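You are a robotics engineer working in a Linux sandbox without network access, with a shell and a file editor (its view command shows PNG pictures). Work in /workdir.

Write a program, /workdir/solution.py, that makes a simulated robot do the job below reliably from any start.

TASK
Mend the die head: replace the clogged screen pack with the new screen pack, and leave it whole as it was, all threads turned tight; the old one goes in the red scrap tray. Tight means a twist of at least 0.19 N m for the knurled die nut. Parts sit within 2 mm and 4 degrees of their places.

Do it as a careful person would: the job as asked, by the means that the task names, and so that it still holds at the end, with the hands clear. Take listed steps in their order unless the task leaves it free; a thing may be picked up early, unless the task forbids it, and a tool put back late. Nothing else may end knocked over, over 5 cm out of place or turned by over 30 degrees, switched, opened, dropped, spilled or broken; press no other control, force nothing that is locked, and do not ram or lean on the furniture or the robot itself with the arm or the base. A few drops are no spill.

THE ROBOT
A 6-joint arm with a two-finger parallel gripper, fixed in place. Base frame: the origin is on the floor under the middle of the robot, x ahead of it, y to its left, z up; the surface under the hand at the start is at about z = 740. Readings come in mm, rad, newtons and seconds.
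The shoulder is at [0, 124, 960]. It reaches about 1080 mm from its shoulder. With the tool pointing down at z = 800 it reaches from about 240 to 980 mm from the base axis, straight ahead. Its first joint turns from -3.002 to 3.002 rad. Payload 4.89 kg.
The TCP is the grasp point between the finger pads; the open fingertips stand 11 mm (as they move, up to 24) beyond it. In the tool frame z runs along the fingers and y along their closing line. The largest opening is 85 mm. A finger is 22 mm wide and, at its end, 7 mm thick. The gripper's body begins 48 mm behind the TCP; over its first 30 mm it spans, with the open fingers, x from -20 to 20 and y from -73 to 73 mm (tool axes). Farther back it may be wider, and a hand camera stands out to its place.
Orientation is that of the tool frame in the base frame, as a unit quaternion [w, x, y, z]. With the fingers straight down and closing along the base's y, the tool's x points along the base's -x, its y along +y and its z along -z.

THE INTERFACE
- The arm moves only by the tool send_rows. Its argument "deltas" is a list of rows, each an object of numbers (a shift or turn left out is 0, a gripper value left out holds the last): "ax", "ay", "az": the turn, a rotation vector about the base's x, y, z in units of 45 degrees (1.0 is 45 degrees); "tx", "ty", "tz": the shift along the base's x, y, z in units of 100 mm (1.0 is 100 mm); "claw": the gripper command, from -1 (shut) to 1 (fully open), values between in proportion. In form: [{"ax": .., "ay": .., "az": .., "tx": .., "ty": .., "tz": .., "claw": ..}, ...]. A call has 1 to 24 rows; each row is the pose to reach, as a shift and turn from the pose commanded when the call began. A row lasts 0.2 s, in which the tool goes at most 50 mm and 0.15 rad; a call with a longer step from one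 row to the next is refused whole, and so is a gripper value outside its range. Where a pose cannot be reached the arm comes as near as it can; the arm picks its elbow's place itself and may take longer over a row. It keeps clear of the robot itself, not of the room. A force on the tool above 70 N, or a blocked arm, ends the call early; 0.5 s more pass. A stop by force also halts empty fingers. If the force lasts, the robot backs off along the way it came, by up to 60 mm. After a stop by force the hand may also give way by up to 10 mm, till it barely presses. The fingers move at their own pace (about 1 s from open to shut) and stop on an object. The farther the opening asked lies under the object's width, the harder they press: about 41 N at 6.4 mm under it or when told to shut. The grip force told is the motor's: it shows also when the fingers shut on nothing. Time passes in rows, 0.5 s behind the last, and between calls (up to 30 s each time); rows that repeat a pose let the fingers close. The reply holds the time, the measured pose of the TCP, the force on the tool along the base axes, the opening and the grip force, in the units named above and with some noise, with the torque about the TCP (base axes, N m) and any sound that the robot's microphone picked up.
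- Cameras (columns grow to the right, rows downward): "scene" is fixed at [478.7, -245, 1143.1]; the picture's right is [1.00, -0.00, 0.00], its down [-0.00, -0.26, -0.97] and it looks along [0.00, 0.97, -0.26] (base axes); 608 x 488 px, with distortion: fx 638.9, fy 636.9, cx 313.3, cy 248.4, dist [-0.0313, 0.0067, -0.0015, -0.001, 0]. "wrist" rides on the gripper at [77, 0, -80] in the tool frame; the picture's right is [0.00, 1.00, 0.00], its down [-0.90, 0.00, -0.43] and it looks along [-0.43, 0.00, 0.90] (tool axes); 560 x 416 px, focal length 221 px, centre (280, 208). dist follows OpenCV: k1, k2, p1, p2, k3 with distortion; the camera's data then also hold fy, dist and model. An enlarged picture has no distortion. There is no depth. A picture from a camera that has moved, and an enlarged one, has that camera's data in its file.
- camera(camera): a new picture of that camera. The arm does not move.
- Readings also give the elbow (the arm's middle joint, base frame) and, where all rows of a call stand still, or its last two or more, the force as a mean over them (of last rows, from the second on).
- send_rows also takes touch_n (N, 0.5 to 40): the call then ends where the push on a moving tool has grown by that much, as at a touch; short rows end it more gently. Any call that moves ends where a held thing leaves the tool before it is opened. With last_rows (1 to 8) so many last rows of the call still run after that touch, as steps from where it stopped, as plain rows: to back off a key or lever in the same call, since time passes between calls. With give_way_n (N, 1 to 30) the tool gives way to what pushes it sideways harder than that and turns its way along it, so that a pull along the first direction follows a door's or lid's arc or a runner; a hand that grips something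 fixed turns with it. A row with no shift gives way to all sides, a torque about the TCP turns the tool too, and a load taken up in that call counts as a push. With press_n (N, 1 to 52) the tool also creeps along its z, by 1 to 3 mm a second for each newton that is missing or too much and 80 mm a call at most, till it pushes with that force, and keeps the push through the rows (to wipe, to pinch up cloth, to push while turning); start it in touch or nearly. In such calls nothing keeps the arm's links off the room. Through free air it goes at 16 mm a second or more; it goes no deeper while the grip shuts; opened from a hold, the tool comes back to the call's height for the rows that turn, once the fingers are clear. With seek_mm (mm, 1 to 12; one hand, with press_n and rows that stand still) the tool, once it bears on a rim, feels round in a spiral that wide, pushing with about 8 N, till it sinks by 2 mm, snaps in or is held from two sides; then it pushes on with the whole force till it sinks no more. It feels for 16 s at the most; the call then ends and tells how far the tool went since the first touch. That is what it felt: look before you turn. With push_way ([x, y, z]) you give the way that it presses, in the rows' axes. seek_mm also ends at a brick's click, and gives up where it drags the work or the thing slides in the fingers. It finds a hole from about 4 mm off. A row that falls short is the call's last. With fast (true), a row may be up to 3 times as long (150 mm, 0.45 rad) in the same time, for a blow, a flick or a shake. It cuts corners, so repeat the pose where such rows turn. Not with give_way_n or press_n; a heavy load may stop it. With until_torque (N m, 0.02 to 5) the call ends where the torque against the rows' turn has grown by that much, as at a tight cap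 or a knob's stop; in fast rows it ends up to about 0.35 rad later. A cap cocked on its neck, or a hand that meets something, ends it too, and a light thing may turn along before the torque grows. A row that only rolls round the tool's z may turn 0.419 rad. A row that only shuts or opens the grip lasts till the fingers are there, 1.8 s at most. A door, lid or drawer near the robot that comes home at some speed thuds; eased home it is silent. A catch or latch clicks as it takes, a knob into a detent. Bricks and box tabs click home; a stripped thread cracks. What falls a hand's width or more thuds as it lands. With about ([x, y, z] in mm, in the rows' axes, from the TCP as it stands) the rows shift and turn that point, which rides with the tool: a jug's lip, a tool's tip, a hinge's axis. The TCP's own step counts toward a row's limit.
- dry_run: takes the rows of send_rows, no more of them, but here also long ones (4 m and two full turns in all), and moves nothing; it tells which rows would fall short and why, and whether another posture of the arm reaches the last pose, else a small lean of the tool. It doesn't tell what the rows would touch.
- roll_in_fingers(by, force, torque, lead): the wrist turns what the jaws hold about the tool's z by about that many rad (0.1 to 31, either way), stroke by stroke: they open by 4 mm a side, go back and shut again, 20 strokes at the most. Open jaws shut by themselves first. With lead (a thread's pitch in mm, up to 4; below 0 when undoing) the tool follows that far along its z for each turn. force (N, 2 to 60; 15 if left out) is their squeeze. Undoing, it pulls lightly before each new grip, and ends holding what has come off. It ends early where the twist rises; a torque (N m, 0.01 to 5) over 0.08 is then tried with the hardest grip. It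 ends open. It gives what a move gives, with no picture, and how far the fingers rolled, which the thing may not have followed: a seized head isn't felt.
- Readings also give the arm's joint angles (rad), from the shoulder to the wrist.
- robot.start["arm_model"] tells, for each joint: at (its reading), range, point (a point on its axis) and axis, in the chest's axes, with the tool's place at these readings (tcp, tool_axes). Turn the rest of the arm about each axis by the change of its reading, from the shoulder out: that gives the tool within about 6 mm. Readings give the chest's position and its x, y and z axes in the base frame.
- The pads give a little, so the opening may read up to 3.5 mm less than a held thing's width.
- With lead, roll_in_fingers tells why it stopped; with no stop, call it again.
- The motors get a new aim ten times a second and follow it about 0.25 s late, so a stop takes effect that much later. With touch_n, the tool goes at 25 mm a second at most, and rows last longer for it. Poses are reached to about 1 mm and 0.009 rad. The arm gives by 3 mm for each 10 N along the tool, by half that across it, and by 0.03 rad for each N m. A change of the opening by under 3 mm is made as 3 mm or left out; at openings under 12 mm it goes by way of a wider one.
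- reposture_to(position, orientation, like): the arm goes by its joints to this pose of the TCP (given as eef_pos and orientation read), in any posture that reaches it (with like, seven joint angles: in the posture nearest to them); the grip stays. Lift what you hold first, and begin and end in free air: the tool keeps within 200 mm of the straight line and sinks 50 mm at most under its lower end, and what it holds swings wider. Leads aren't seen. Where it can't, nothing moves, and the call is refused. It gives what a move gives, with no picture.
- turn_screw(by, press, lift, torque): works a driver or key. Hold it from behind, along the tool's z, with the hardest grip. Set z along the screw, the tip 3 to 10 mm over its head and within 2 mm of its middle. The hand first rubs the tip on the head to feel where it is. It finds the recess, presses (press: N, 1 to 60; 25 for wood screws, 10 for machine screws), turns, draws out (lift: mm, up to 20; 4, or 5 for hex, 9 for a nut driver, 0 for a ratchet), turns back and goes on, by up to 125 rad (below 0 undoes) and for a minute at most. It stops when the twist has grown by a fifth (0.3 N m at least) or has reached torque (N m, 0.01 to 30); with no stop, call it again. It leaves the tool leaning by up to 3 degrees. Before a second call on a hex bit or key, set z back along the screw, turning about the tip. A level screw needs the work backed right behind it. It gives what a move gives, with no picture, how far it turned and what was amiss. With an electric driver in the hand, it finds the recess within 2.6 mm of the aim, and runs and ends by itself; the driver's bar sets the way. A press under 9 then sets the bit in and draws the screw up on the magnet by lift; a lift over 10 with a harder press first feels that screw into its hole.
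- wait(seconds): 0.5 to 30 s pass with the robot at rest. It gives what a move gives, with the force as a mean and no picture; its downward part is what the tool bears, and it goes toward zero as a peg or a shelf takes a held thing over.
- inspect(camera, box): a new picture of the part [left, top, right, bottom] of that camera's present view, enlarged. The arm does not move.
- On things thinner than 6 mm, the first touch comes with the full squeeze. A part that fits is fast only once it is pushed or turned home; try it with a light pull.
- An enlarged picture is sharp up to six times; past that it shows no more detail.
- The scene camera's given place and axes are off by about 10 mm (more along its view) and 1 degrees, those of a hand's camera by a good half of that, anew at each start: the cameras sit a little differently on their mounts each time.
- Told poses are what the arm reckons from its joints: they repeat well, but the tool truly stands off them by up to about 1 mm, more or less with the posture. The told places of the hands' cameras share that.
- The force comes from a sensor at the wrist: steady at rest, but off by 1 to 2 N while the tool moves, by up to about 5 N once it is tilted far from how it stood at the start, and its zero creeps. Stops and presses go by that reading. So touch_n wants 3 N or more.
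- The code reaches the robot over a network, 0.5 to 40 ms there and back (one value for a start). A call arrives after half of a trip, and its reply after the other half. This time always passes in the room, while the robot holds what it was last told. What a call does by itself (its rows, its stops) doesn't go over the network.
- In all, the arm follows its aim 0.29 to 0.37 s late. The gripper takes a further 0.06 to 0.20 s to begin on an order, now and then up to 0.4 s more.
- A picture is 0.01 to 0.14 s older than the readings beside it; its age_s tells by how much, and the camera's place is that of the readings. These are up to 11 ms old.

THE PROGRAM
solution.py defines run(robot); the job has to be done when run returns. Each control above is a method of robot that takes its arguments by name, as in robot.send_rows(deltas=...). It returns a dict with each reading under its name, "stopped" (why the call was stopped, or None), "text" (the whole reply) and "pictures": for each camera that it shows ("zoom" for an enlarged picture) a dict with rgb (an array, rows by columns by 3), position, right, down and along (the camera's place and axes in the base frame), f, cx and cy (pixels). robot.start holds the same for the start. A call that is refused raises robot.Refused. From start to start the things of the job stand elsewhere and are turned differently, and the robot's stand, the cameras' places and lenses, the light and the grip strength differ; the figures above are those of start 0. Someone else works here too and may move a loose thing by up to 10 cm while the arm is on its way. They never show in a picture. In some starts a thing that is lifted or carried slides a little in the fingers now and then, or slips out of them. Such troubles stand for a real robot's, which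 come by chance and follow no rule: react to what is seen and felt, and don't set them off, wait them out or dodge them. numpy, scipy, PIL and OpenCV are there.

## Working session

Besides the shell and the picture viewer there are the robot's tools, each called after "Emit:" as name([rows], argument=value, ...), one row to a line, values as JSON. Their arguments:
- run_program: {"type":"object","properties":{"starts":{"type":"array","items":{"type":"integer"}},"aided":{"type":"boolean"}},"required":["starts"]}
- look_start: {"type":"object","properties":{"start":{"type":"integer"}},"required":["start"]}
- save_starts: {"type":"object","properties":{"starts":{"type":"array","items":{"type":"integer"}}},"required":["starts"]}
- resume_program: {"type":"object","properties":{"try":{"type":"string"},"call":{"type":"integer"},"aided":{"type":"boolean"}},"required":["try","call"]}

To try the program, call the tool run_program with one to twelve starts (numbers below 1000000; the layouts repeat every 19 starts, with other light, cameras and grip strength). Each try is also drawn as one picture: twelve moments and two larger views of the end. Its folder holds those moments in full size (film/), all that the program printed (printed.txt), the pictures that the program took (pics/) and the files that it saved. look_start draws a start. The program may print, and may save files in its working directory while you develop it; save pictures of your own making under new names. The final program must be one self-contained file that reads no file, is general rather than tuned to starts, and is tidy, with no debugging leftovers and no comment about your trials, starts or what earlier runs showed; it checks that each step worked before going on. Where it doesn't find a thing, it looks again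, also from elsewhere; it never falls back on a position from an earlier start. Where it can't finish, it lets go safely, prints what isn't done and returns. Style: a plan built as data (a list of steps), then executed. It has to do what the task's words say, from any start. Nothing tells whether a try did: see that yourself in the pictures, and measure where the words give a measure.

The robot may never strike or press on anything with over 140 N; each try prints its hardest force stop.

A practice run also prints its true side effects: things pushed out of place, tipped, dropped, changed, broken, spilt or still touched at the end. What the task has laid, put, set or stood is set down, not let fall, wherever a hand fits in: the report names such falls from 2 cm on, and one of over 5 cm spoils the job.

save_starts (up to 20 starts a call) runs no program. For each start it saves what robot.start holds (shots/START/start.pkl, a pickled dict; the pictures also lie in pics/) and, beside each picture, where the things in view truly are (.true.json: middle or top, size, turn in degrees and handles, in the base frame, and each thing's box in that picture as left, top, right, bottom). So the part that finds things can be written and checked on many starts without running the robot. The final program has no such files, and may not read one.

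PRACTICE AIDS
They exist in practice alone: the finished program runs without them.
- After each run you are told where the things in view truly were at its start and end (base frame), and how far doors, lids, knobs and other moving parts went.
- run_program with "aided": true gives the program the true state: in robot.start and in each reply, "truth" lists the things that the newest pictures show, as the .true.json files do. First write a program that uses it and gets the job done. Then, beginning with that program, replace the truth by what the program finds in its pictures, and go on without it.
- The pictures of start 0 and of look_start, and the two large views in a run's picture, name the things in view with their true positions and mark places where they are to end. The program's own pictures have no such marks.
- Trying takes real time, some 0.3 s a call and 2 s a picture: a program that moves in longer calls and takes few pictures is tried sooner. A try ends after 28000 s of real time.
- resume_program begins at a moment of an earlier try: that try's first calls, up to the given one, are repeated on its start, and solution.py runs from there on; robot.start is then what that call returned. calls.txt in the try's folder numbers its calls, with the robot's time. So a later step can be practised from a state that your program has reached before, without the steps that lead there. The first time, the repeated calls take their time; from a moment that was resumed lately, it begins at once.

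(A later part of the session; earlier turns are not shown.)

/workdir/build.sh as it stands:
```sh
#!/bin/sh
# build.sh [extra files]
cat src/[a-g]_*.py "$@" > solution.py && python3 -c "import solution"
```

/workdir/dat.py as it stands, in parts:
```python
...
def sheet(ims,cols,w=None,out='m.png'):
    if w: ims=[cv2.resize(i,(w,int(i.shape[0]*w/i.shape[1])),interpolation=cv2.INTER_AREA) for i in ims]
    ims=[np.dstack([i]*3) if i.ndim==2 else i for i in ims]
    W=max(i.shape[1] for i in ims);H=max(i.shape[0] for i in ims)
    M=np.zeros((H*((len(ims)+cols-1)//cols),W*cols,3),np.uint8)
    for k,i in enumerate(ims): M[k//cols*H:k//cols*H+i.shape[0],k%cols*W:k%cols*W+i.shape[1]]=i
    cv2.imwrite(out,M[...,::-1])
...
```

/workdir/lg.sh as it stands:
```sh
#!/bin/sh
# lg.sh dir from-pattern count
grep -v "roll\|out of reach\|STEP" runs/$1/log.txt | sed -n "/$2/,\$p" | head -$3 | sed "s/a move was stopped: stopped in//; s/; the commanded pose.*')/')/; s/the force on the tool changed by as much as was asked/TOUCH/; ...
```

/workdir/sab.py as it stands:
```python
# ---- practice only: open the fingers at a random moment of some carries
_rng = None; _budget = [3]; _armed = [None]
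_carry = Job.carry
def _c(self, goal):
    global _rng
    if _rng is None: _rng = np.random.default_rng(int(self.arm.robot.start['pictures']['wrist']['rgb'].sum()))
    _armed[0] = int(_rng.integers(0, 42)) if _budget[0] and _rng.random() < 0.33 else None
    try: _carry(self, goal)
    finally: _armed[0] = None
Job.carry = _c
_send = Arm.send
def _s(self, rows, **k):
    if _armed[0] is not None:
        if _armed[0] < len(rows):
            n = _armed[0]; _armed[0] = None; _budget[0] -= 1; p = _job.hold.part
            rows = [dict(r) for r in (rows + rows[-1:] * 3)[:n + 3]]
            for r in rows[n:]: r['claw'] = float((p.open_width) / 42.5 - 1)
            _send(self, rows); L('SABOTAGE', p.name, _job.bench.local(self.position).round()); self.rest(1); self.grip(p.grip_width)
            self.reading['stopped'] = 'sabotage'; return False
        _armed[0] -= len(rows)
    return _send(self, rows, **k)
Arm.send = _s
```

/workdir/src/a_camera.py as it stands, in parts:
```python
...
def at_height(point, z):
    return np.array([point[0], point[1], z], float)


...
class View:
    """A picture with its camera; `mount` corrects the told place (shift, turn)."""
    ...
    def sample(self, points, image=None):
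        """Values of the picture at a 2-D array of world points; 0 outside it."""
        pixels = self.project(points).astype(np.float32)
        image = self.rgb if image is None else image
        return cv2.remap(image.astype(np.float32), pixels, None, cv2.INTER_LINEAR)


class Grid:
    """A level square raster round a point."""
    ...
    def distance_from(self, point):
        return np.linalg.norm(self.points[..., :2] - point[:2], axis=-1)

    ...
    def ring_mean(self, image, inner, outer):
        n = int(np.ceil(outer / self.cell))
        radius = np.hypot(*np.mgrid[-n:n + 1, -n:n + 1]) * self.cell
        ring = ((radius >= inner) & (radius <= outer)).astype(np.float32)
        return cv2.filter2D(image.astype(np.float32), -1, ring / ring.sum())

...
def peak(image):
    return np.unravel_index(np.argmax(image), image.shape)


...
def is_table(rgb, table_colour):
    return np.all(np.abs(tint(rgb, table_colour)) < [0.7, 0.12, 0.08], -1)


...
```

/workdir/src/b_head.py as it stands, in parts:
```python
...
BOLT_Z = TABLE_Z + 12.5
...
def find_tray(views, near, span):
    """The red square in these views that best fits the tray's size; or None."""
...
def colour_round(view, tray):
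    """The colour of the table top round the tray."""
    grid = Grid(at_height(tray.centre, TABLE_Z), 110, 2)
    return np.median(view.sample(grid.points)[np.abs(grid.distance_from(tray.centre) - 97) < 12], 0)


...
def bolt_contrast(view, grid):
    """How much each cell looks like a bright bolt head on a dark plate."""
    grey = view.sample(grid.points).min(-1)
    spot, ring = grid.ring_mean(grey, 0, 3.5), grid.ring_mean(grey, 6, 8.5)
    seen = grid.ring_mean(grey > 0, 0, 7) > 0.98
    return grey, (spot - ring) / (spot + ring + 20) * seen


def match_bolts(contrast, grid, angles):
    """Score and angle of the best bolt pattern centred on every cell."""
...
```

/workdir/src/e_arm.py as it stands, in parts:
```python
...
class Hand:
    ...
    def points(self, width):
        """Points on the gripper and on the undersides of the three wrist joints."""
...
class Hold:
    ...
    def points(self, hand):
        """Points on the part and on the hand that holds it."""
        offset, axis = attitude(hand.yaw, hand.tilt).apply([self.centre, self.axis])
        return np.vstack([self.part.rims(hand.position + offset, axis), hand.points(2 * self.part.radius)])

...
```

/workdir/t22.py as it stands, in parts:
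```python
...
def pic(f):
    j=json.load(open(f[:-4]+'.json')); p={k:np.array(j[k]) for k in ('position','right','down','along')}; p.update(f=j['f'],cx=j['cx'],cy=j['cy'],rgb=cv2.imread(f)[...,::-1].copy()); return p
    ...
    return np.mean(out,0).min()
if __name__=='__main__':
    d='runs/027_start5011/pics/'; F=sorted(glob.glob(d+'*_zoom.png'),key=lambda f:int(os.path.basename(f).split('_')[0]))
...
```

```bash
cd /workdir; ./lg.sh 033_start5028 "best_grasp" 40 200; grep STEP runs/033_start5028/log.txt
```

```text
 585.2 best_grasp (flow cone) -> (Hand([585.9 773.7 773.7] -0 -15) Hold([ 0. -0. 18.3] [-0.97 -0. 0.26]))
 610.5 MISHAP (" row 11: TOUCH; the commanded pose now lies on the row's line, as far along as the tool got") Hand([586.1 773.8 792. ] -0 -15) w 46.4 ['stand_up', 'take_off', 'take', 'descend', 'move'
 619.7 confirm flow cone s 0.18
 635.8 search (flow cone ()) -> Pose([591.3 776.4 755.7] tilt 139 az 120 s 0.46*1.00)
 647.8 examine (flow cone Pose([591.3 776.4 755.7] tilt 139 az 120 s 0.46*1.00)) -> Pose([590.7 773.5 756. ] tilt 90 az -0 s 0.43*0.99)
 647.8 search (flow cone  -> Pose([792.3 488.4 748. ] tilt 0 az 0 s 0.19*1.00)
 674.0 examine (flow cone Pose([792.3 488.4 748. ] tilt 0 az 0 s 0.19*1.00)) -> Pose([792.3 488.4 748. ] tilt 0 az 0 s 0.00*1.00)
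 674.0 search (flow cone  -> Pose([795.3 440.4 753. ] tilt 180 az 0 s 0.18*1.00)
 700.0 examine (flow cone Pose([795.3 440.4 753. ] tilt 180 az 0 s 0.18*1.00)) -> Pose([795.3 440.4 753. ] tilt 180 az 0 s 0.00*1.00)
 700.0 search (flow cone  -> Pose([606.3 752.4 756. ] tilt 90 az 20 s 0.14*1.00)
 718.5 examine (flow cone Pose([606.3 752.4 756. ] tilt 90 az 20 s 0.14*1.00)) -> Pose([590.4 773. 756. ] tilt 90 az 1 s 0.44*1.00)
 718.5 tray_away_from (flow cone) -> Tray(centre=array([531.49, 685.53, 744. ]), angle=np.float64(0.9179496829631446))
 747.0 slide_tray (Tray(centre=array([531.49, 685.53, 744. ]), angle=np.float64(0.9179496829631446))) -> None
 753.8 best_grasp (flow cone) -> (Hand([581.3 772.9 771.8] 1 -30) Hold([-0. -0. 18.3] [-0.87 0. 0.5 ]))
 770.0 parking ((-0.52 -0.79 0.79)) -> ([660.32 467.36 740. ] Hand([662.7 458.5 771.8] 105 -30))
 789.5 lower flow cone Hand([662.7 458.5 771.8] 105 -30) off [-0.36 -0.32 0.25] True
 812.9 search (flow cone ()) -> Pose([660.3 467.4 756. ] tilt 90 az 100 s 0.62*1.00)
 825.1 examine (flow cone Pose([660.3 467.4 756. ] tilt 90 az 100 s 0.62*1.00)) -> Pose([659.7 466.8 756. ] tilt 90 az 105 s 0.58*1.00)
 845.4 confirm flow cone s 0.39
 845.4 best_grasp (flow cone) -> (Hand([656.3 479.3 768.9] 105 45) Hold([ 0. 0. 18.3] [-0.71 -0. -0.71]))
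 860.4 parking ((-0.79)) -> ([723.32 422.36 740. ] Hand([726.6 409.9 765. ] 105 -45))
 874.8 lower flow cone Hand([726.6 409.9 765. ] 105 -45) off [ 0.58 0.15 -0.76] True
 898.4 search (flow cone ()) -> Pose([723.3 422.4 748. ] tilt 0 az 0 s 0.75*1.00)
 912.4 examine (flow cone Pose([723.3 422.4 748. ] tilt 0 az 0 s 0.75*1.00)) -> Pose([723.2 422.9 748. ] tilt 0 az 0 s 0.74*0.99)
 949.9 parking ((0.00)) -> ([678.32 476.36 740. ] Hand([678.3 476.4 766.3] 45 0))
 970.3 lower breaker plate Hand([678.3 476.4 766.3] 45 0) off [ 0.08 -0.06 0.5 ] True
1005.1 lower clogged screen pack Hand([531.2 685.5 770.3] -37 -0) off [ 0.02 -0.12 0.45] True
1016.0 best_grasp (new screen pack) -> (Hand([608.7 647.6 766.3] -30 0) Hold([ 0. -0. 20.3] [-0. 0. -1.]))
1027.8 lastlook new screen pack shift [0.11 0.59 0. ] s 0.68
1047.9 lower new screen pack Hand([690.3 596.4 814.3] -45 0) off [-0.52 -0.16 0. ] True
1066.0 feel (814.00) -> 805.10
1070.8 best_grasp (breaker plate) -> (Hand([678.3 476.4 766.3] 60 0) Hold([ 0. 0. 19.3] [-0. -0. -1.]))
1084.1 lastlook breaker plate shift [-0.11 -0.3 0. ] s 0.70
1112.6 lower breaker plate Hand([690.3 596.4 826.3] -45 0) off [0.28 0.24 0. ] True
1127.6 feel (828.00) -> 819.00
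1132.3 best_grasp (flow cone) -> (Hand([723.2 422.9 766.3] 105 0) Hold([-0. -0. 18.3] [-0. 0. -1.]))
1146.6 lastlook flow cone shift [ 0.02 -0.37 0. ] s 0.67
1181.1 lower flow cone Hand([690.3 596.4 840.3] -45 0) off [-0.12 -0.66 -0. ] True
1198.2 feel (844.00) -> 835.00
1203.0 best_grasp (brass die) -> (Hand([615.6 530.3 766.3] 45 0) Hold([ 0. 0. 21.3] [-0. 0. -1.]))
 383.6 STEP find the die head
 397.1 STEP have the loose parts found and standing
 610.5 STEP regroup
 616.0 STEP have room for the fingers beside the scrap tray
 792.8 STEP have the loose parts found and standing
 912.4 STEP take off the breaker plate
 973.6 STEP put the clogged screen pack in the scrap tray
1012.9 STEP seat the new screen pack
1066.0 STEP seat the breaker plate
1127.6 STEP seat the flow cone
1198.2 STEP seat the brass die
1259.8 STEP seat the die nut
1341.1 STEP tighten the die nut
1505.4 STEP look the work over with the hand clear
```

View /workdir/runs/033_start5028/film.png

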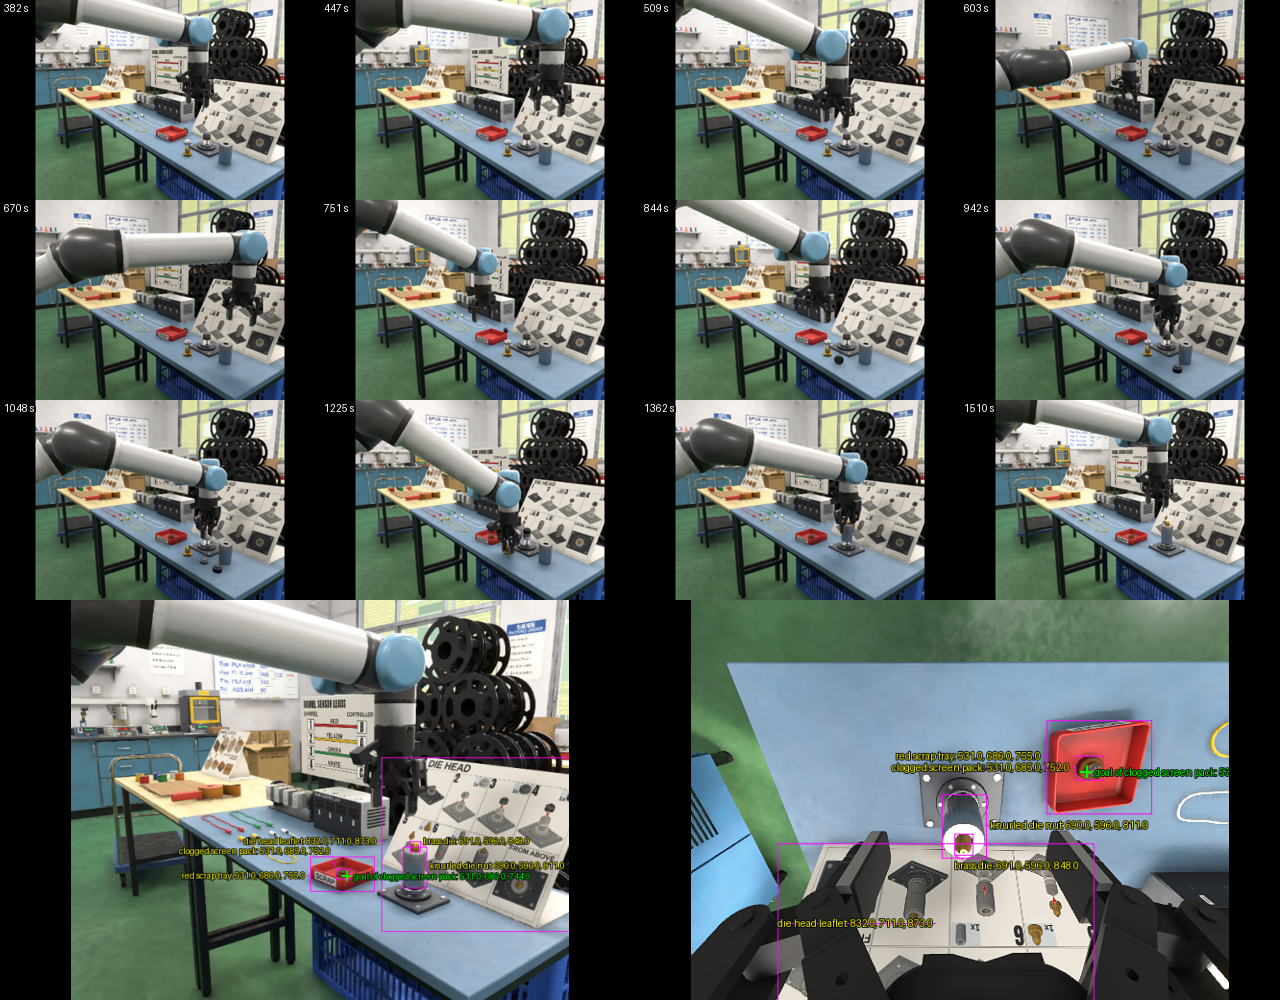

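```bash
cd /workdir; cp -r src src_v5; ./build.sh dev.py sab.py
```

```text
(no output)
```

Emit:
run_program(starts=[4045,4046,4047,4048,4049,4050,4051,4052,4053,4054,4055,4056], aided=true)

```text
start 4045: the program ran to its end; ended at 1676 s after 971 calls; force stops 0; side effects: none; picture: runs/034_start4045/film.png
truly, at the start (base frame, mm): new screen pack middle [565.0, 470.0, 748.0], turned -117.0 degrees; brass die middle [513.0, 632.0, 848.0], turned -45.0 degrees; knurled die nut middle [513.0, 632.0, 811.0], turned -45.0 degrees
truly, at the end (base frame, mm): new screen pack middle [514.0, 632.0, 796.0], turned 93.0 degrees; brass die middle [513.0, 632.0, 848.0], turned -44.0 degrees; knurled die nut middle [513.0, 632.0, 811.0], turned 135.0 degrees; clogged screen pack middle [372.0, 689.0, 752.0], turned -14.0 degrees; die scrap top [371.0, 689.0, 744.0], turned -14.0 degrees; red scrap tray middle [371.0, 689.0, 755.0], turned -14.0 degrees; die head leaflet middle [601.0, 803.0, 873.0], turned -44.0 degrees
take off the breaker plate: a move was stopped: sabotage
have the loose parts found and standing: a move was stopped: sabotage
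seat the flow cone: a move was stopped: sabotage
nut tightened to 0.56 N m
done: the die head is whole, with the new screen pack in it

start 4046: the program ran to its end; ended at 892 s after 542 calls; force stops 0; side effects: none; picture: runs/034_start4046/film.png
truly, at the start (base frame, mm): new screen pack middle [641.0, 427.0, 748.0], turned 53.0 degrees; brass die middle [655.0, 561.0, 848.0], turned -45.0 degrees; knurled die nut middle [655.0, 561.0, 811.0], turned -45.0 degrees; red scrap tray middle [487.0, 692.0, 755.0], turned -71.0 degrees
truly, at the end (base frame, mm): new screen pack middle [655.0, 561.0, 796.0], turned -79.0 degrees; brass die middle [655.0, 560.0, 848.0], turned -46.0 degrees; knurled die nut middle [655.0, 561.0, 811.0], turned 136.0 degrees; clogged screen pack middle [485.0, 691.0, 752.0], turned -79.0 degrees; die scrap top [487.0, 692.0, 744.0], turned -71.0 degrees; die head leaflet middle [789.0, 673.0, 873.0], turned -41.0 degrees; red scrap tray middle [487.0, 692.0, 755.0], turned -71.0 degrees
nut tightened to 0.46 N m
done: the die head is whole, with the new screen pack in it

start 4047: the program ran to its end; ended at 1939 s after 1051 calls; force stops 0; side effects: none; picture: runs/034_start4047/film.png
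truly, at the start (base frame, mm): new screen pack middle [472.0, 507.0, 748.0], turned 119.0 degrees; brass die middle [584.0, 561.0, 848.0], turned -45.0 degrees; knurled die nut middle [584.0, 561.0, 811.0], turned -45.0 degrees; die scrap top [408.0, 652.0, 744.0], turned -30.0 degrees; red scrap tray middle [408.0, 652.0, 755.0], turned -30.0 degrees; die head leaflet middle [702.0, 685.0, 873.0], turned -43.0 degrees
truly, at the end (base frame, mm): brass die middle [585.0, 560.0, 848.0], turned 79.0 degrees; knurled die nut middle [584.0, 561.0, 811.0], turned -180.0 degrees; clogged screen pack middle [406.0, 652.0, 752.0], turned -29.0 degrees; die scrap top [408.0, 652.0, 744.0], turned -30.0 degrees; die head leaflet middle [702.0, 685.0, 873.0], turned -43.0 degrees; red scrap tray middle [408.0, 652.0, 755.0], turned -30.0 degrees
take off the die nut: a move was stopped: sabotage
take off the brass die: a move was stopped: sabotage
take off the breaker plate: a move was stopped: stopped in row 6: the held thing left the tool; the commanded pose is now the measured one
nut tightened to 0.49 N m
done: the die head is whole, with the new screen pack in it

start 4048: the program ran to its end; ended at 1699 s after 972 calls; force stops 0; side effects: none; picture: runs/034_start4048/film.png
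truly, at the start (base frame, mm): new screen pack middle [621.0, 477.0, 748.0], turned 150.0 degrees; brass die middle [549.0, 667.0, 848.0], turned -45.0 degrees; knurled die nut middle [549.0, 667.0, 811.0], turned -45.0 degrees; die scrap top [384.0, 770.0, 744.0], turned -45.0 degrees
truly, at the end (base frame, mm): brass die middle [549.0, 668.0, 848.0], turned -44.0 degrees; knurled die nut middle [549.0, 667.0, 811.0], turned -39.0 degrees; clogged screen pack middle [383.0, 771.0, 752.0], turned -44.0 degrees; die scrap top [383.0, 771.0, 744.0], turned -45.0 degrees; die head leaflet middle [691.0, 769.0, 873.0], turned -48.0 degrees; red scrap tray middle [383.0, 771.0, 755.0], turned -45.0 degrees
take off the die nut: a move was stopped: sabotage
take off the die nut: a move was stopped: sabotage
have the loose parts found and standing: a move was stopped: sabotage
seat the flow cone: the flow cone is no longer where it was seen
nut tightened to 0.50 N m
done: the die head is whole, with the new screen pack in it

start 4049: the program ran to its end; ended at 1365 s after 1041 calls; force stops 0; side effects: none; picture: runs/034_start4049/film.png
truly, at the start (base frame, mm): new screen pack middle [687.0, 587.0, 748.0], turned -77.0 degrees; brass die middle [620.0, 667.0, 848.0], turned -45.0 degrees; knurled die nut middle [620.0, 667.0, 811.0], turned -45.0 degrees
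truly, at the end (base frame, mm): new screen pack middle [620.0, 667.0, 796.0], turned 22.0 degrees; brass die middle [620.0, 668.0, 848.0], turned -45.0 degrees; knurled die nut middle [620.0, 667.0, 811.0], turned 119.0 degrees; clogged screen pack middle [472.0, 733.0, 752.0], turned -31.0 degrees; die scrap top [473.0, 733.0, 744.0], turned -31.0 degrees; red scrap tray middle [473.0, 733.0, 755.0], turned -31.0 degrees; die head leaflet middle [768.0, 757.0, 873.0], turned -46.0 degrees
seat the new screen pack: a move was stopped: sabotage
have the loose parts found and standing: a move was stopped: sabotage
have the loose parts found and standing: a move was stopped: sabotage
seat the die nut: the die nut met something on its way down
nut tightened to 0.52 N m
done: the die head is whole, with the new screen pack in it

start 4050: the program ran to its end; ended at 907 s after 579 calls; force stops 0; side effects: none; picture: runs/034_start4050/film.png
truly, at the start (base frame, mm): new screen pack middle [553.0, 706.0, 748.0], turned 125.0 degrees; brass die middle [655.0, 632.0, 848.0], turned -45.0 degrees; knurled die nut middle [655.0, 632.0, 811.0], turned -45.0 degrees
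truly, at the end (base frame, mm): brass die middle [655.0, 631.0, 848.0], turned -45.0 degrees; knurled die nut middle [655.0, 632.0, 811.0], turned 137.0 degrees; clogged screen pack middle [466.0, 767.0, 752.0], turned -58.0 degrees; die scrap top [468.0, 769.0, 744.0], turned -59.0 degrees; die head leaflet middle [794.0, 761.0, 873.0], turned -42.0 degrees; red scrap tray middle [468.0, 769.0, 755.0], turned -59.0 degrees
find the die head: a place to look from is out of reach
find the die head: a place to look from is out of reach
nut tightened to 0.78 N m
done: the die head is whole, with the new screen pack in it

start 4051: the program ran to its end; ended at 1651 s after 922 calls; force stops 0; side effects: none; picture: runs/034_start4051/film.png
truly, at the start (base frame, mm): new screen pack middle [727.0, 494.0, 748.0], turned 28.0 degrees; brass die middle [690.0, 597.0, 848.0], turned -45.0 degrees; knurled die nut middle [690.0, 597.0, 811.0], turned -45.0 degrees
truly, at the end (base frame, mm): new screen pack middle [690.0, 597.0, 796.0], turned -122.0 degrees; brass die middle [690.0, 597.0, 848.0], turned -37.0 degrees; knurled die nut middle [690.0, 597.0, 811.0], turned 41.0 degrees; clogged screen pack middle [551.0, 685.0, 752.0], turned -71.0 degrees; die scrap top [550.0, 686.0, 744.0], turned -75.0 degrees; red scrap tray middle [550.0, 686.0, 755.0], turned -75.0 degrees; die head leaflet middle [843.0, 708.0, 873.0], turned -47.0 degrees
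take off the die nut: a move was stopped: sabotage
take off the die nut: a move was stopped: sabotage
have the loose parts found and standing: a move was stopped: sabotage
seat the die nut: the die nut met something on its way down
regroup: the arm does not get to its pose
nut tightened to 0.55 N m
done: the die head is whole, with the new screen pack in it

start 4052: the program ran to its end; ended at 1514 s after 909 calls; force stops 0; side effects: none; picture: runs/034_start4052/film.png
truly, at the start (base frame, mm): new screen pack middle [518.0, 652.0, 748.0], turned 0.0 degrees; brass die middle [620.0, 596.0, 848.0], turned -45.0 degrees; knurled die nut middle [620.0, 596.0, 811.0], turned -45.0 degrees; die scrap top [452.0, 742.0, 744.0], turned -43.0 degrees
truly, at the end (base frame, mm): new screen pack middle [620.0, 596.0, 796.0], turned -59.0 degrees; brass die middle [621.0, 596.0, 848.0], turned 15.0 degrees; knurled die nut middle [620.0, 596.0, 811.0], turned -135.0 degrees; clogged screen pack middle [453.0, 742.0, 752.0], turned -44.0 degrees; die scrap top [453.0, 741.0, 744.0], turned -43.0 degrees; die head leaflet middle [766.0, 705.0, 873.0], turned -48.0 degrees; red scrap tray middle [453.0, 741.0, 755.0], turned -43.0 degrees
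take off the die nut: a move was stopped: sabotage
take off the flow cone: a move was stopped: sabotage
have the loose parts found and standing: a move was stopped: sabotage
nut tightened to 0.85 N m
done: the die head is whole, with the new screen pack in it

start 4053: the program ran to its end; ended at 2861 s after 1149 calls; force stops 0; side effects: none; picture: runs/034_start4053/film.png
truly, at the start (base frame, mm): new screen pack middle [591.0, 489.0, 748.0], turned 60.0 degrees; brass die middle [620.0, 596.0, 848.0], turned -45.0 degrees; knurled die nut middle [620.0, 596.0, 811.0], turned -45.0 degrees; die scrap top [468.0, 651.0, 744.0], turned -29.0 degrees
truly, at the end (base frame, mm): new screen pack middle [591.0, 489.0, 748.0], turned 60.0 degrees; breaker plate middle [620.0, 596.0, 809.0], turned -45.0 degrees; flow cone middle [620.0, 596.0, 824.0], turned -45.0 degrees; brass die middle [620.0, 596.0, 848.0], turned -45.0 degrees; knurled die nut middle [124.0, 1005.0, 764.0], turned 145.0 degrees; clogged screen pack middle [620.0, 596.0, 796.0], turned -45.0 degrees; die scrap top [464.0, 650.0, 744.0], turned -26.0 degrees; yellow sensor lead middle [245.0, 851.0, 743.0]; white sensor lead middle [314.0, 927.0, 743.0]; yellow sensor plug middle [138.0, 946.0, 747.0], turned -126.0 degrees; yellow sensor plug middle [118.0, 935.0, 747.0], turned 119.0 degrees; white sensor plug middle [195.0, 1016.0, 746.0], turned -166.0 degrees; white sensor plug middle [226.0, 1047.0, 746.0], turned 81.0 degrees; red scrap tray middle [464.0, 650.0, 755.0], turned -26.0 degrees
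take off the die nut: a move was stopped: sabotage
take off the die nut: a move was stopped: sabotage
have the loose parts found and standing: the die nut is not to be seen
have the loose parts found and standing: the die nut is not to be seen
have the loose parts found and standing: the die nut is not to be seen
have the loose parts found and standing: the die nut is not to be seen
have the loose parts found and standing: the die nut is not to be seen
have the loose parts found and standing: the die nut is not to be seen
have the loose parts found and standing: the die nut is not to be seen
have the loose parts found and standing: the die nut is not to be seen
NOT DONE: have the loose parts found and standing; take off the brass die; take off the flow cone; take off the breaker plate; put the clogged screen pack in the scrap tray; seat the new screen pack; seat the breaker plate; seat the flow cone; seat the brass die; seat the die nut; tighten the die nut; look the work over with the hand clear

start 4054: the program ran to its end; ended at 1073 s after 664 calls; force stops 0; side effects: none; picture: runs/034_start4054/film.png
truly, at the start (base frame, mm): new screen pack middle [712.0, 484.0, 748.0], turned 1.0 degrees; brass die middle [690.0, 596.0, 848.0], turned -45.0 degrees; knurled die nut middle [690.0, 596.0, 811.0], turned -45.0 degrees; die scrap top [552.0, 694.0, 744.0], turned -58.0 degrees
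truly, at the end (base frame, mm): brass die middle [690.0, 596.0, 848.0], turned -36.0 degrees; knurled die nut middle [690.0, 596.0, 811.0], turned 147.0 degrees; clogged screen pack middle [553.0, 694.0, 752.0], turned -52.0 degrees; die scrap top [552.0, 694.0, 744.0], turned -58.0 degrees; die head leaflet middle [821.0, 697.0, 873.0], turned -49.0 degrees; red scrap tray middle [552.0, 694.0, 755.0], turned -58.0 degrees
seat the die nut: a move was stopped: sabotage
nut tightened to 0.48 N m
done: the die head is whole, with the new screen pack in it

start 4055: the program ran to its end; ended at 1329 s after 819 calls; force stops 0; side effects: none; picture: runs/034_start4055/film.png
truly, at the start (base frame, mm): new screen pack middle [649.0, 565.0, 748.0], turned -84.0 degrees; brass die middle [549.0, 667.0, 848.0], turned -45.0 degrees; knurled die nut middle [549.0, 667.0, 811.0], turned -45.0 degrees; die scrap top [392.0, 804.0, 744.0], turned -31.0 degrees
truly, at the end (base frame, mm): brass die middle [549.0, 667.0, 848.0], turned -46.0 degrees; knurled die nut middle [549.0, 667.0, 811.0], turned 120.0 degrees; clogged screen pack middle [392.0, 804.0, 752.0], turned -33.0 degrees; die scrap top [392.0, 804.0, 744.0], turned -31.0 degrees; die head leaflet middle [713.0, 772.0, 873.0], turned -43.0 degrees; red scrap tray middle [392.0, 804.0, 755.0], turned -31.0 degrees
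put the clogged screen pack in the scrap tray: a move was stopped: sabotage
seat the new screen pack: a move was stopped: sabotage
seat the new screen pack: a move was stopped: sabotage
seat the die nut: the die nut is no longer where it was seen
nut tightened to 0.44 N m
done: the die head is whole, with the new screen pack in it

start 4056: the program ran to its end; ended at 1297 s after 792 calls; force stops 0; side effects: none; picture: runs/034_start4056/film.png
truly, at the start (base frame, mm): new screen pack middle [627.0, 455.0, 748.0], turned -31.0 degrees; brass die middle [584.0, 561.0, 848.0], turned -45.0 degrees; knurled die nut middle [584.0, 561.0, 811.0], turned -45.0 degrees; die scrap top [409.0, 704.0, 744.0], turned -34.0 degrees
truly, at the end (base frame, mm): new screen pack middle [584.0, 562.0, 796.0], turned -166.0 degrees; brass die middle [585.0, 561.0, 848.0], turned -71.0 degrees; knurled die nut middle [584.0, 561.0, 811.0], turned 134.0 degrees; clogged screen pack middle [410.0, 705.0, 752.0], turned -42.0 degrees; die scrap top [409.0, 704.0, 744.0], turned -34.0 degrees; die head leaflet middle [742.0, 653.0, 873.0], turned -46.0 degrees; red scrap tray middle [409.0, 704.0, 755.0], turned -34.0 degrees
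take off the brass die: a move was stopped: sabotage
take off the flow cone: a move was stopped: sabotage
take off the breaker plate: a move was stopped: sabotage
seat the new screen pack: the new screen pack is no longer where it was seen
nut tightened to 0.73 N m
done: the die head is whole, with the new screen pack in it
```

```bash
cd /workdir; head -14 runs/034_start4050/log.txt | cut -c1-250; head -70 runs/034_start4050/calls.txt | tr '\n' ';'; echo; ls runs/034_start4050/pics | grep png | head -30 | tr '\n' ' '; echo; for s in 4049 4051; do echo == $s; grep -B6 -A14 "met something" runs/034_start$s/log.txt | cut -c1-220; done; echo == 4053; ./lg.sh 034_start4053 SABOT 24 200
```

```text
   0.0 STEP find the die head
   2.6 sweep_for_head () -> ([638.25 659.85 752.5 ] 2.55 Tray(centre=array([458.75, 766.85, 744.  ]), angle=np.float64(0.5280745174157997)) [144.97 188.44 229.85])
   6.8 MISHAP Mishap('a place to look from is out of reach') Hand([617.3 673.7 970.3] 146 -0) w 85.2 ['locate_head', 'within_reach']
   6.8 STEP regroup
   9.4 STEP find the die head
  12.8 sweep_for_head () -> ([637.52 659.4  752.5 ] 2.55 Tray(centre=array([458.02, 766.4 , 744.  ]), angle=np.float64(0.52807341886185)) [137.2  178.66 217.81])
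  17.1 MISHAP Mishap('a place to look from is out of reach') Hand([616.9 672.9 970.2] 146 -1) w 85.2 ['locate_head', 'within_reach']
  17.1 STEP regroup
  19.6 STEP find the die head
  23.1 sweep_for_head () -> ([641.89 627.7  752.5 ] 0.72 Tray(centre=array([457.89, 766.2 , 744.  ]), angle=np.float64(0.5280744175472588)) [154.53 200.88 244.69])
  41.6 bench [654.44 631.8  740.  ] angle 45.3 back 91 [-7.98  3.02 -1.63 -0.    0.   -0.02] [154.53 200.88 244.69]
  41.6 STEP have the loose parts found and standing
  59.1 search (new screen pack (    ) ()) -> Pose([552.4 703.8 746. ] tilt 0 az 0 s 0.72*1.00)
  67.3 examine (new screen pack (  ) Pose([552.4 703.8 746. ] tilt 0 az 0 s 0.72*1.00)) -> Pose([552.2 706.3 746. ] tilt 0 az 0 s 0.61*1.00)
1 0.0 s camera;2 2.6 s send_rows;3 2.6 s camera;4 3.5 s dry_run;5 6.8 s send_rows;6 6.8 s inspect;7 6.8 s dry_run;8 6.8 s dry_run;9 6.8 s dry_run;10 6.8 s dry_run;11 6.8 s dry_run;12 6.8 s dry_run;13 6.9 s dry_run;14 6.9 s dry_run;15 6.9 s dry_run;16 6.9 s dry_run;17 9.4 s wait;18 9.4 s camera;19 12.8 s send_rows;20 12.8 s camera;21 13.8 s dry_run;22 17.1 s send_rows;23 17.1 s inspect;24 17.1 s dry_run;25 17.1 s dry_run;26 17.1 s dry_run;27 17.1 s dry_run;28 17.1 s dry_run;29 17.1 s dry_run;30 17.1 s dry_run;31 17.1 s dry_run;32 17.1 s dry_run;33 17.1 s dry_run;34 19.6 s wait;35 19.6 s camera;36 23.1 s send_rows;37 23.1 s camera;38 24.2 s dry_run;39 26.7 s send_rows;40 26.7 s inspect;41 26.7 s dry_run;42 29.8 s send_rows;43 29.8 s inspect;44 29.8 s dry_run;45 34.9 s send_rows;46 34.9 s inspect;47 34.9 s dry_run;48 37.9 s send_rows;49 37.9 s inspect;50 41.6 s send_rows;51 41.6 s camera;52 42.7 s send_rows;53 42.7 s dry_run;54 43.8 s send_rows;55 43.8 s camera;56 43.8 s dry_run;57 45.5 s send_rows;58 45.5 s camera;59 45.5 s dry_run;60 49.0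 s send_rows;61 49.0 s camera;62 49.0 s dry_run;63 54.1 s send_rows;64 55.6 s send_rows;65 55.6 s camera;66 55.6 s dry_run;67 59.1 s send_rows;68 59.1 s camera;69 61.5 s dry_run;70 64.0 s send_rows;
000_scene.png 000_wrist.png 001_scene.png 003_wrist.png 007_zoom.png 019_scene.png 021_wrist.png 025_zoom.png 037_scene.png 039_wrist.png 043_zoom.png 046_zoom.png 050_zoom.png 053_zoom.png 056_wrist.png 060_wrist.png 063_wrist.png 067_wrist.png 072_wrist.png 075_wrist.png 079_zoom.png 082_zoom.png 086_zoom.png 182_wrist.png 217_wrist.png 245_wrist.png 270_wrist.png 302_wrist.png 327_wrist.png 331_wrist.png 
== 4049
1029.0 lower brass die Hand([620.2 667.4 856.3] -45 0) off [-0.08  0.41  0.8 ] True
1047.4 feel (875.00) -> 866.00
1047.4 STEP seat the die nut
1052.1 best_grasp (die nut) -> (Hand([644.2 511.4 801.3] 105 0) Hold([ 0.  -0.  24.3] [-0.  0. -1.]))
1065.8 lastlook die nut shift [-0.48 -1.83  0.  ] s 0.45
1094.5 lower die nut Hand([620.2 667.4 843.3] -45 0) off [ 0.02  0.21 65.32] False
1094.5 MISHAP Mishap('the die nut met something on its way down') Hand([620.2 667.6 908.6] -45 0) w 45.1 ['<lambda>', 'seat', 'set_down']
1094.5 STEP regroup
1098.0 parking ((0.00)) -> ([716.18 583.39 740.  ] Hand([716.2 583.4 801.3] 135 0))
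1122.8 lower die nut Hand([716.2 583.4 801.3] 135 0) off [0.12 0.21 6.42] True
1125.8 STEP seat the die nut
1130.7 best_grasp (die nut) -> (Hand([716.2 583.4 801.3] 135 0) Hold([-0.  -0.  24.3] [-0.  0. -1.]))
1145.3 lastlook die nut shift [ 0.92 -6.2   0.  ] s 0.38
1188.5 lower die nut Hand([620.2 667.4 843.3] -45 0) off [-0.68  0.61  2.22] True
1204.2 feel (868.00 28) -> 855.90
1204.2 STEP tighten the die nut
1221.8   roll -3.142 True F [0.6, 2.5, 1.3] M 0.07 w 45.1 23.4 yaw -45
1232.8   roll -3.142 True F [-0.5, 1.4, 3.8] M 0.09 w 45.1 22.9 yaw -45
1243.5   roll -3.142 True F [1.1, 2.9, 0.9] M 0.08 w 45.1 23.0 yaw -46
1254.2   roll -3.142 True F [-0.8, 4.7, 1.3] M 0.08 w 45.1 23.0 yaw -45
1265.6   roll -3.142 True F [-0.2, 3.4, -0.2] M 0.07 w 45.6 22.2 yaw -45
== 4051
1240.5 lower brass die Hand([690.  598.  856.3] -45 0) off [ 0.34  0.27 -0.3 ] True
1259.3 feel (875.00) -> 865.80
1259.3 STEP seat the die nut
1264.2 best_grasp (die nut) -> (Hand([756.1 409.6 801.3] 105 0) Hold([ 0.   0.  24.3] [-0. -0. -1.]))
1278.8 lastlook die nut shift [-0.45  0.19  0.  ] s 0.44
1320.1 lower die nut Hand([690.  598.  843.3] -45 0) off [ 0.24 -0.33 51.02] False
1320.1 MISHAP Mishap('the die nut met something on its way down') Hand([690.2 597.7 894.3] -45 -0) w 45.1 ['<lambda>', 'seat', 'set_down']
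1320.1 STEP regroup
1323.7 parking ((0.00)) -> ([794.96 505.03 740.  ] Hand([795.  505.  801.3] 135 0))
1348.9 MISHAP Mishap('the arm does not get to its pose') Hand([795.3 503.9 809.6] 135 0) w 45.1 ['regroup', 'park', '_lower', 'lower', 'move']
1348.9 STEP regroup
1352.6 parking ((0.00)) -> ([677.96 460.03 740.  ] Hand([678.  460.  801.3] 75 0))
1362.5 lower die nut Hand([678.  460.  801.3] 75 0) off [0.54 0.27 7.92] True
1365.9 STEP seat the die nut
1369.3 confirm die nut s 0.10
1385.2 search (die nut (    ) ()) -> Pose([675. 451. 777.] tilt 0 az 0 s 0.60*1.00)
1414.7 examine (die nut (  ) Pose([675. 451. 777.] tilt 0 az 0 s 0.60*1.00)) -> Pose([675.3 450.2 777. ] tilt 0 az 0 s 0.50*0.97)
1414.7 best_grasp (die nut) -> (Hand([675.3 450.2 801.3] 90 0) Hold([-0.  -0.  24.3] [-0.  0. -1.]))
1438.0 lastlook die nut shift [-0.44  0.1   0.  ] s 0.45
1483.2 lower die nut Hand([690.  598.  843.3] -45 0) off [-0.06 -0.03  0.22] True
1502.9 feel (868.00 28) -> 855.70
== 4053
 199.5 SABOTAGE die nut [ 1. -0. 175.]
 202.5 MISHAP ('a move was stopped: sabotage') Hand([620.7 596.6 915.1] -45 0) w 38.4 ['take_off', 'park', '_lower', 'lower', '_c', 'carry', 'move']
 230.0 feel (921.00) -> 866.00
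 244.4 feel (868.00 28) -> 856.00
 340.5 turn_nut (1 9) -> True
 357.9 feel (868.00 28) -> 855.90
 375.2 parking ((0.00)) -> ([707.14 485.31 740. ] Hand([707.1 485.3 801.3] 135 0))
 377.7 heard thud, thud
 379.8 SABOTAGE die nut [ -0. 61. 196.]
 382.9 MISHAP ('a move was stopped: sabotage') Hand([577.2 639. 936.5] -45 0) w 38.4 ['take_off', 'park', '_lower', 'lower', '_c', 'carry', 'move']
 412.4 feel (921.00) -> 865.80
 427.0 feel (868.00 28) -> 840.80
 446.7 search (die nut ()) -> Pose([299.1 800.3 763.2] tilt 90 az 136 s 0.20*1.00)
 464.8 examine (die nut Pose([299.1 800.3 763.2] tilt 90 az 136 s 0.20*1.00)) -> Pose([299.1 800.3 763.2] tilt 90 az 136 s 0.00*1.00)
 464.8 search (die nut  -> Pose([593.1 644.3 771.2] tilt 90 az -40 s 0.14*1.00)
 498.9 examine (die nut Pose([593.1 644.3 771.2] tilt 90 az -40 s 0.14*1.00)) -> Pose([579.8 618.2 769.2] tilt 79 az 47 s 0.26*0.99)
 498.9 search (die nut  -> Pose([335.1 884.3 763.2] tilt 90 az 136 s 0.14*1.00)
 533.5 examine (die nut Pose([335.1 884.3 763.2] tilt 90 az 136 s 0.14*1.00)) -> Pose([335.1 884.3 763.2] tilt 90 az 136 s 0.00*1.00)
 533.5 search (die nut  -> Pose([332.1 788.3 763.2] tilt 90 az 56 s 0.14*1.00)
 560.7 examine (die nut Pose([332.1 788.3 763.2] tilt 90 az 56 s 0.14*1.00)) -> Pose([332.1 788.3 763.2] tilt 90 az 56 s 0.00*1.00)
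 591.8 search (die nut ()) -> Pose([302.1 797.3 763.2] tilt 90 az 136 s 0.21*1.00)
 605.0 examine (die nut Pose([302.1 797.3 763.2] tilt 90 az 136 s 0.21*1.00)) -> Pose([302.1 797.3 763.2] tilt 90 az 136 s 0.00*1.00)
 605.0 search (die nut  -> Pose([332.1 887.3 763.2] tilt 90 az 136 s 0.15*1.00)
 628.6 examine (die nut Pose([332.1 887.3 763.2] tilt 90 az 136 s 0.15*1.00)) -> Pose([332.1 887.3 763.2] tilt 90 az 136 s 0.00*1.00)
```

```bash
cd /workdir; python3 -c "
import glob,json,os,cv2,numpy as np,dat
d='runs/034_start4050/'
F=sorted(glob.glob(d+'pics/*.png'),key=lambda f:int(os.path.basename(f).split('_')[0]))
ims=[]
for f in F[:16]:
    i=cv2.imread(f)[...,::-1].copy(); i=cv2.resize(i,(500,371))
    cv2.putText(i,os.path.basename(f),(5,20),0,0.7,(255,255,0),2); ims.append(i)
dat.sheet(ims,4,out='m.png'); print(len(ims))
"
```

```text
16
```

View /workdir/m.png

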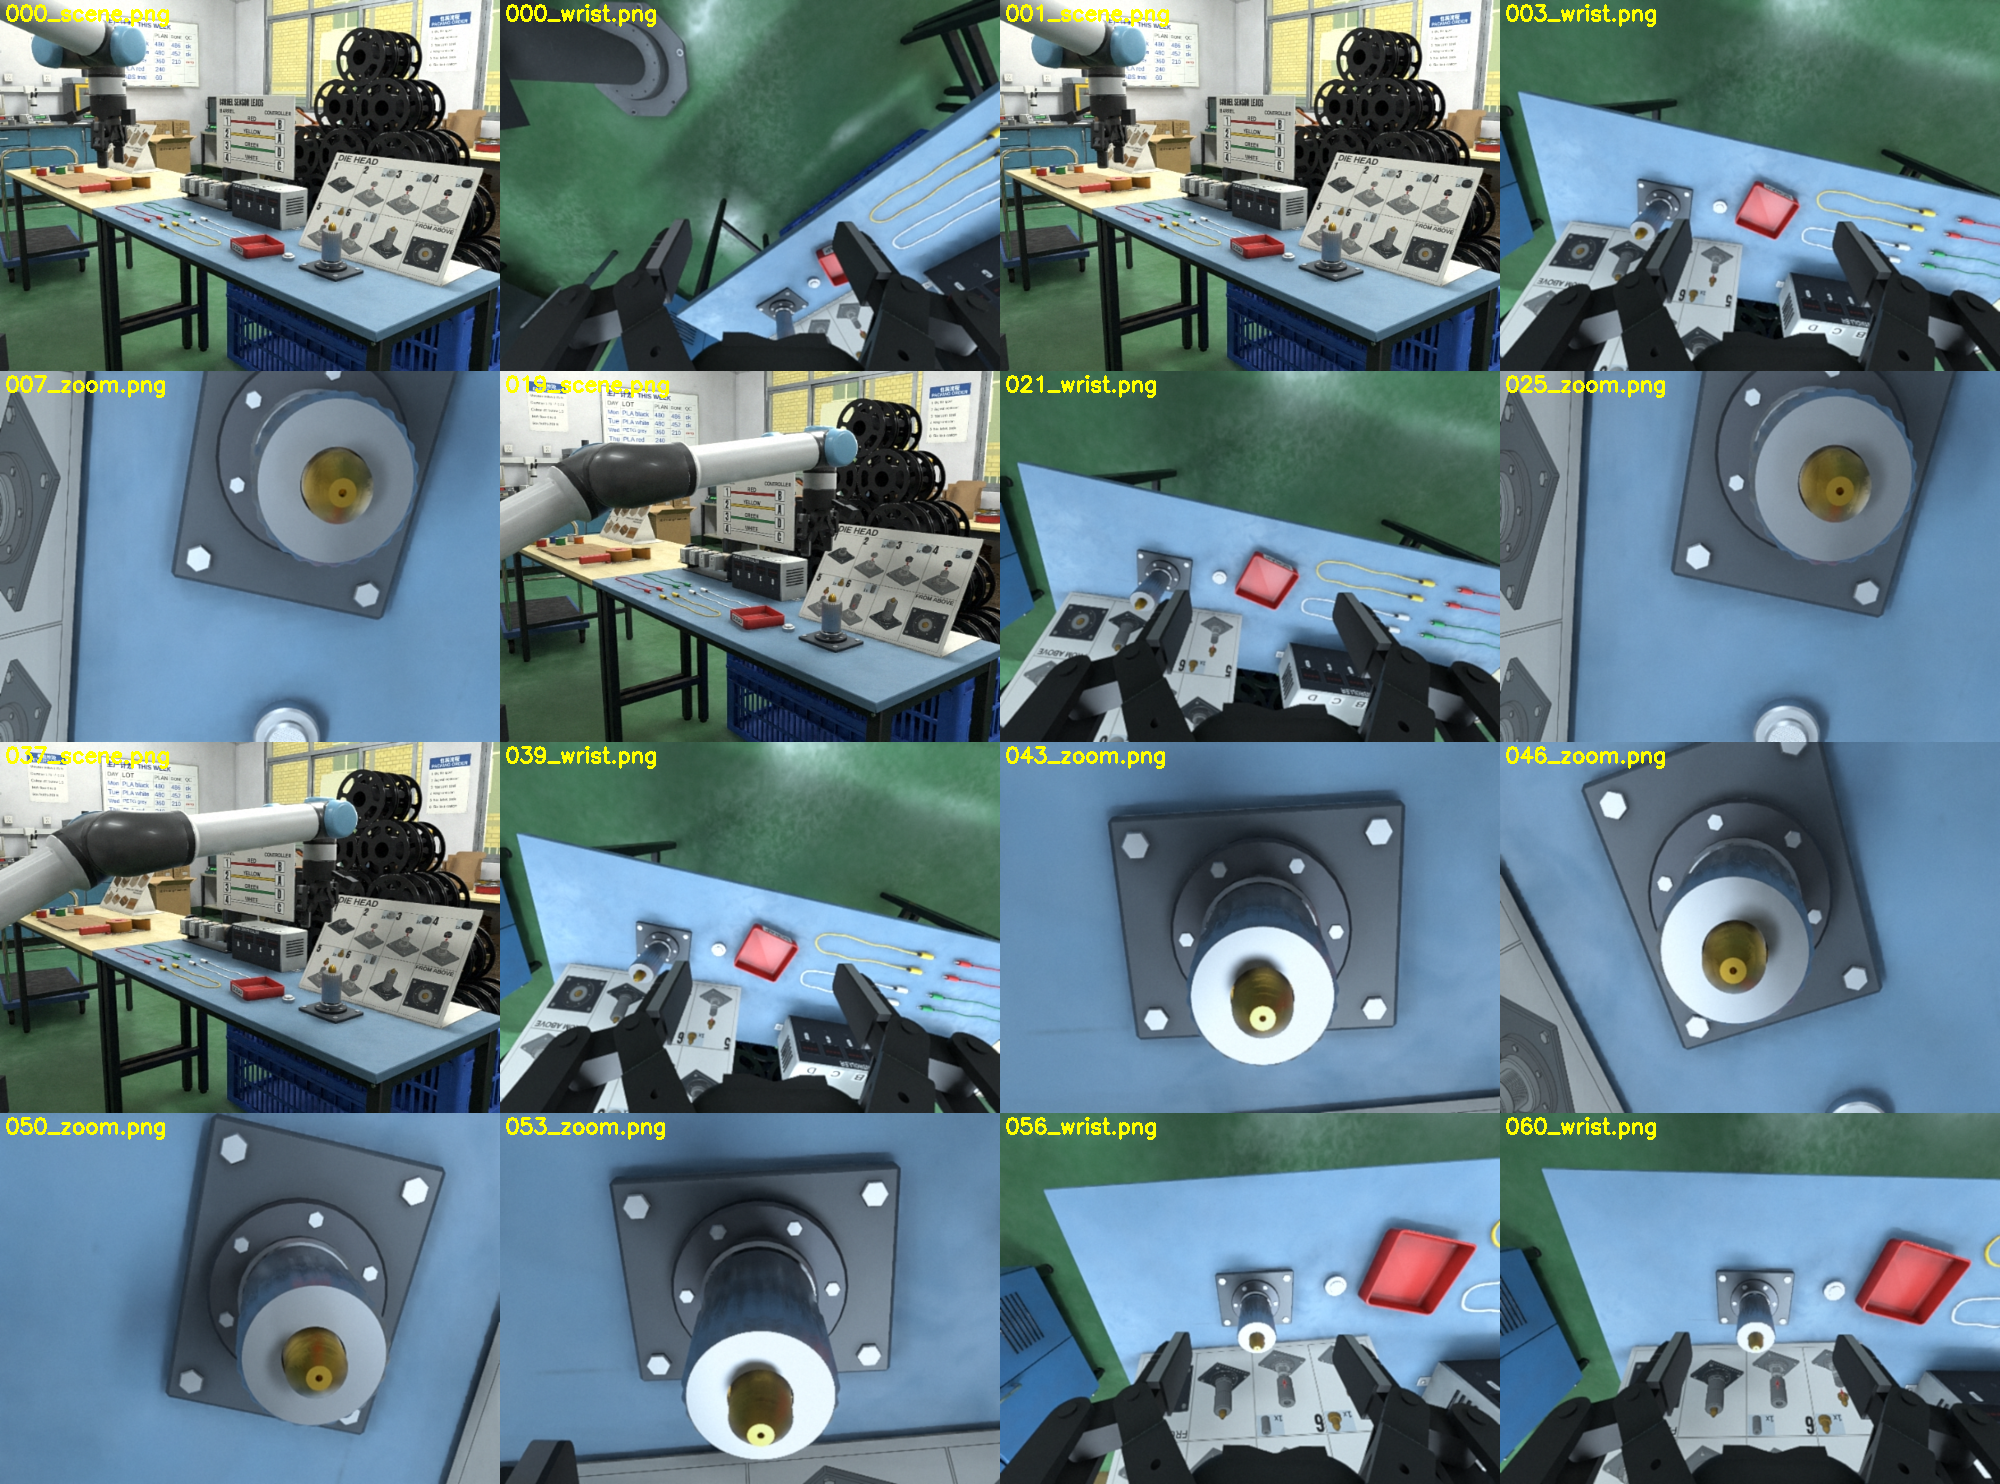

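```bash
cd /workdir; cat > t23.py <<'E'
from t22 import *
import sys
from multiprocessing import Pool
def scores(view, near, colour):
    grid = Grid(at_height(near, BOLT_Z), 380, 1.5)
    _, contrast = bolt_contrast(view, grid)
    table = is_table(view.sample(grid.points), colour)
    outward = np.arctan2(near[1], near[0])
    score, angles = match_bolts(ndimage.maximum_filter(contrast, 3), grid, outward + np.radians(np.arange(-90, 90, 3)))
    score *= (grid.ring_mean(table, 76, 100) > 0.4) & (grid.ring_mean(table, 0, 45) < 0.25)
    b = peak(score); wrong = score * ((grid.distance_from(grid.points[b]) > 14) | (np.abs(angles - angles[b]) > 0.3))
    return grid.points[b][:2].round(), round(np.degrees(angles[b])), round(float(score[b]), 2), round(float(wrong.max()), 2)
def one(d):
    try:
        F=sorted(glob.glob(d+'/pics/*_wrist.png'),key=lambda f:int(os.path.basename(f).split('_')[0]))
        v=View(pic(F[1])); tray=find_tray([v],v.origin,450); col=colour_round(v,tray)
        a=scores(v,tray.centre,col)
        v2=next(w for w in map(lambda f:View(pic(f)),F[2:8]) if w.origin[2]<1060)
        b=scores(v2,at_height(a[0],740),col)
        return d[5:],a,b
    except Exception as e: return d,repr(e),None
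if __name__=='__main__':
    D=[d for d in sorted(glob.glob('runs/*')) if int(d[5:8])>=22 and d[5:8] not in('032','033')]
    with Pool(4) as p:
        for r in p.imap(one,D): print(*r,flush=True)
E
nproc; timeout 560 python3 t23.py > t23.out; wc -l t23.out; python3 - <<'E'
import re
R=[]
for l in open('/workdir/t23.out'):
    m=re.findall(r'\]\), (-?\d+), ([\d.]+), ([\d.]+)\)',l)
    if len(m)==2: R.append((l.split()[0],*[float(x) for t in m for x in t]))
    else: print(l.strip())
R.sort(key=lambda r:r[2]-r[3]); print('first view, least margin'); [print(r) for r in R[:12]]
R.sort(key=lambda r:r[5]-r[6]); print('front view, least margin'); [print(r) for r in R[:8]]
print(min(r[4] for r in R),max(r[4] for r in R),min(r[5] for r in R))
E
```

```text
2
82 t23.out
runs/029_start4039 AttributeError("'NoneType' object has no attribute 'centre'") None
first view, least margin
('034_start4050', 146.0, 0.82, 0.82, 43.0, 0.98, 0.6)
('026_start4031', 43.0, 0.68, 0.61, 44.0, 0.76, 0.56)
('031_start5028', 46.0, 0.73, 0.62, 44.0, 0.94, 0.57)
('022_start4020', 44.0, 0.9, 0.77, 46.0, 0.91, 0.68)
('024_start4020', 44.0, 0.9, 0.77, 46.0, 0.88, 0.73)
('027_start5020', 45.0, 0.76, 0.63, 44.0, 0.95, 0.56)
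('025_start4015', 45.0, 0.9, 0.74, 46.0, 1.09, 0.66)
('024_start4015', 45.0, 0.9, 0.73, 43.0, 1.11, 0.66)
('029_start4041', 45.0, 0.88, 0.71, 46.0, 1.1, 0.7)
('030_start4015', 45.0, 0.9, 0.73, 46.0, 1.1, 0.65)
('023_start5010', 44.0, 0.84, 0.66, 43.0, 1.11, 0.64)
('022_start4015', 45.0, 0.9, 0.72, 46.0, 1.11, 0.67)
front view, least margin
('024_start4020', 44.0, 0.9, 0.77, 46.0, 0.88, 0.73)
('026_start4031', 43.0, 0.68, 0.61, 44.0, 0.76, 0.56)
('022_start4020', 44.0, 0.9, 0.77, 46.0, 0.91, 0.68)
('028_start5011', 46.0, 1.1, 0.82, 45.0, 0.8, 0.53)
('027_start5017', 45.0, 0.86, 0.47, 45.0, 0.79, 0.52)
('027_start5011', 46.0, 1.1, 0.84, 45.0, 0.83, 0.55)
('025_start4025', 46.0, 0.91, 0.73, 43.0, 0.99, 0.71)
('022_start4023', 44.0, 1.07, 0.73, 44.0, 0.9, 0.6)
43.0 47.0 0.76
```

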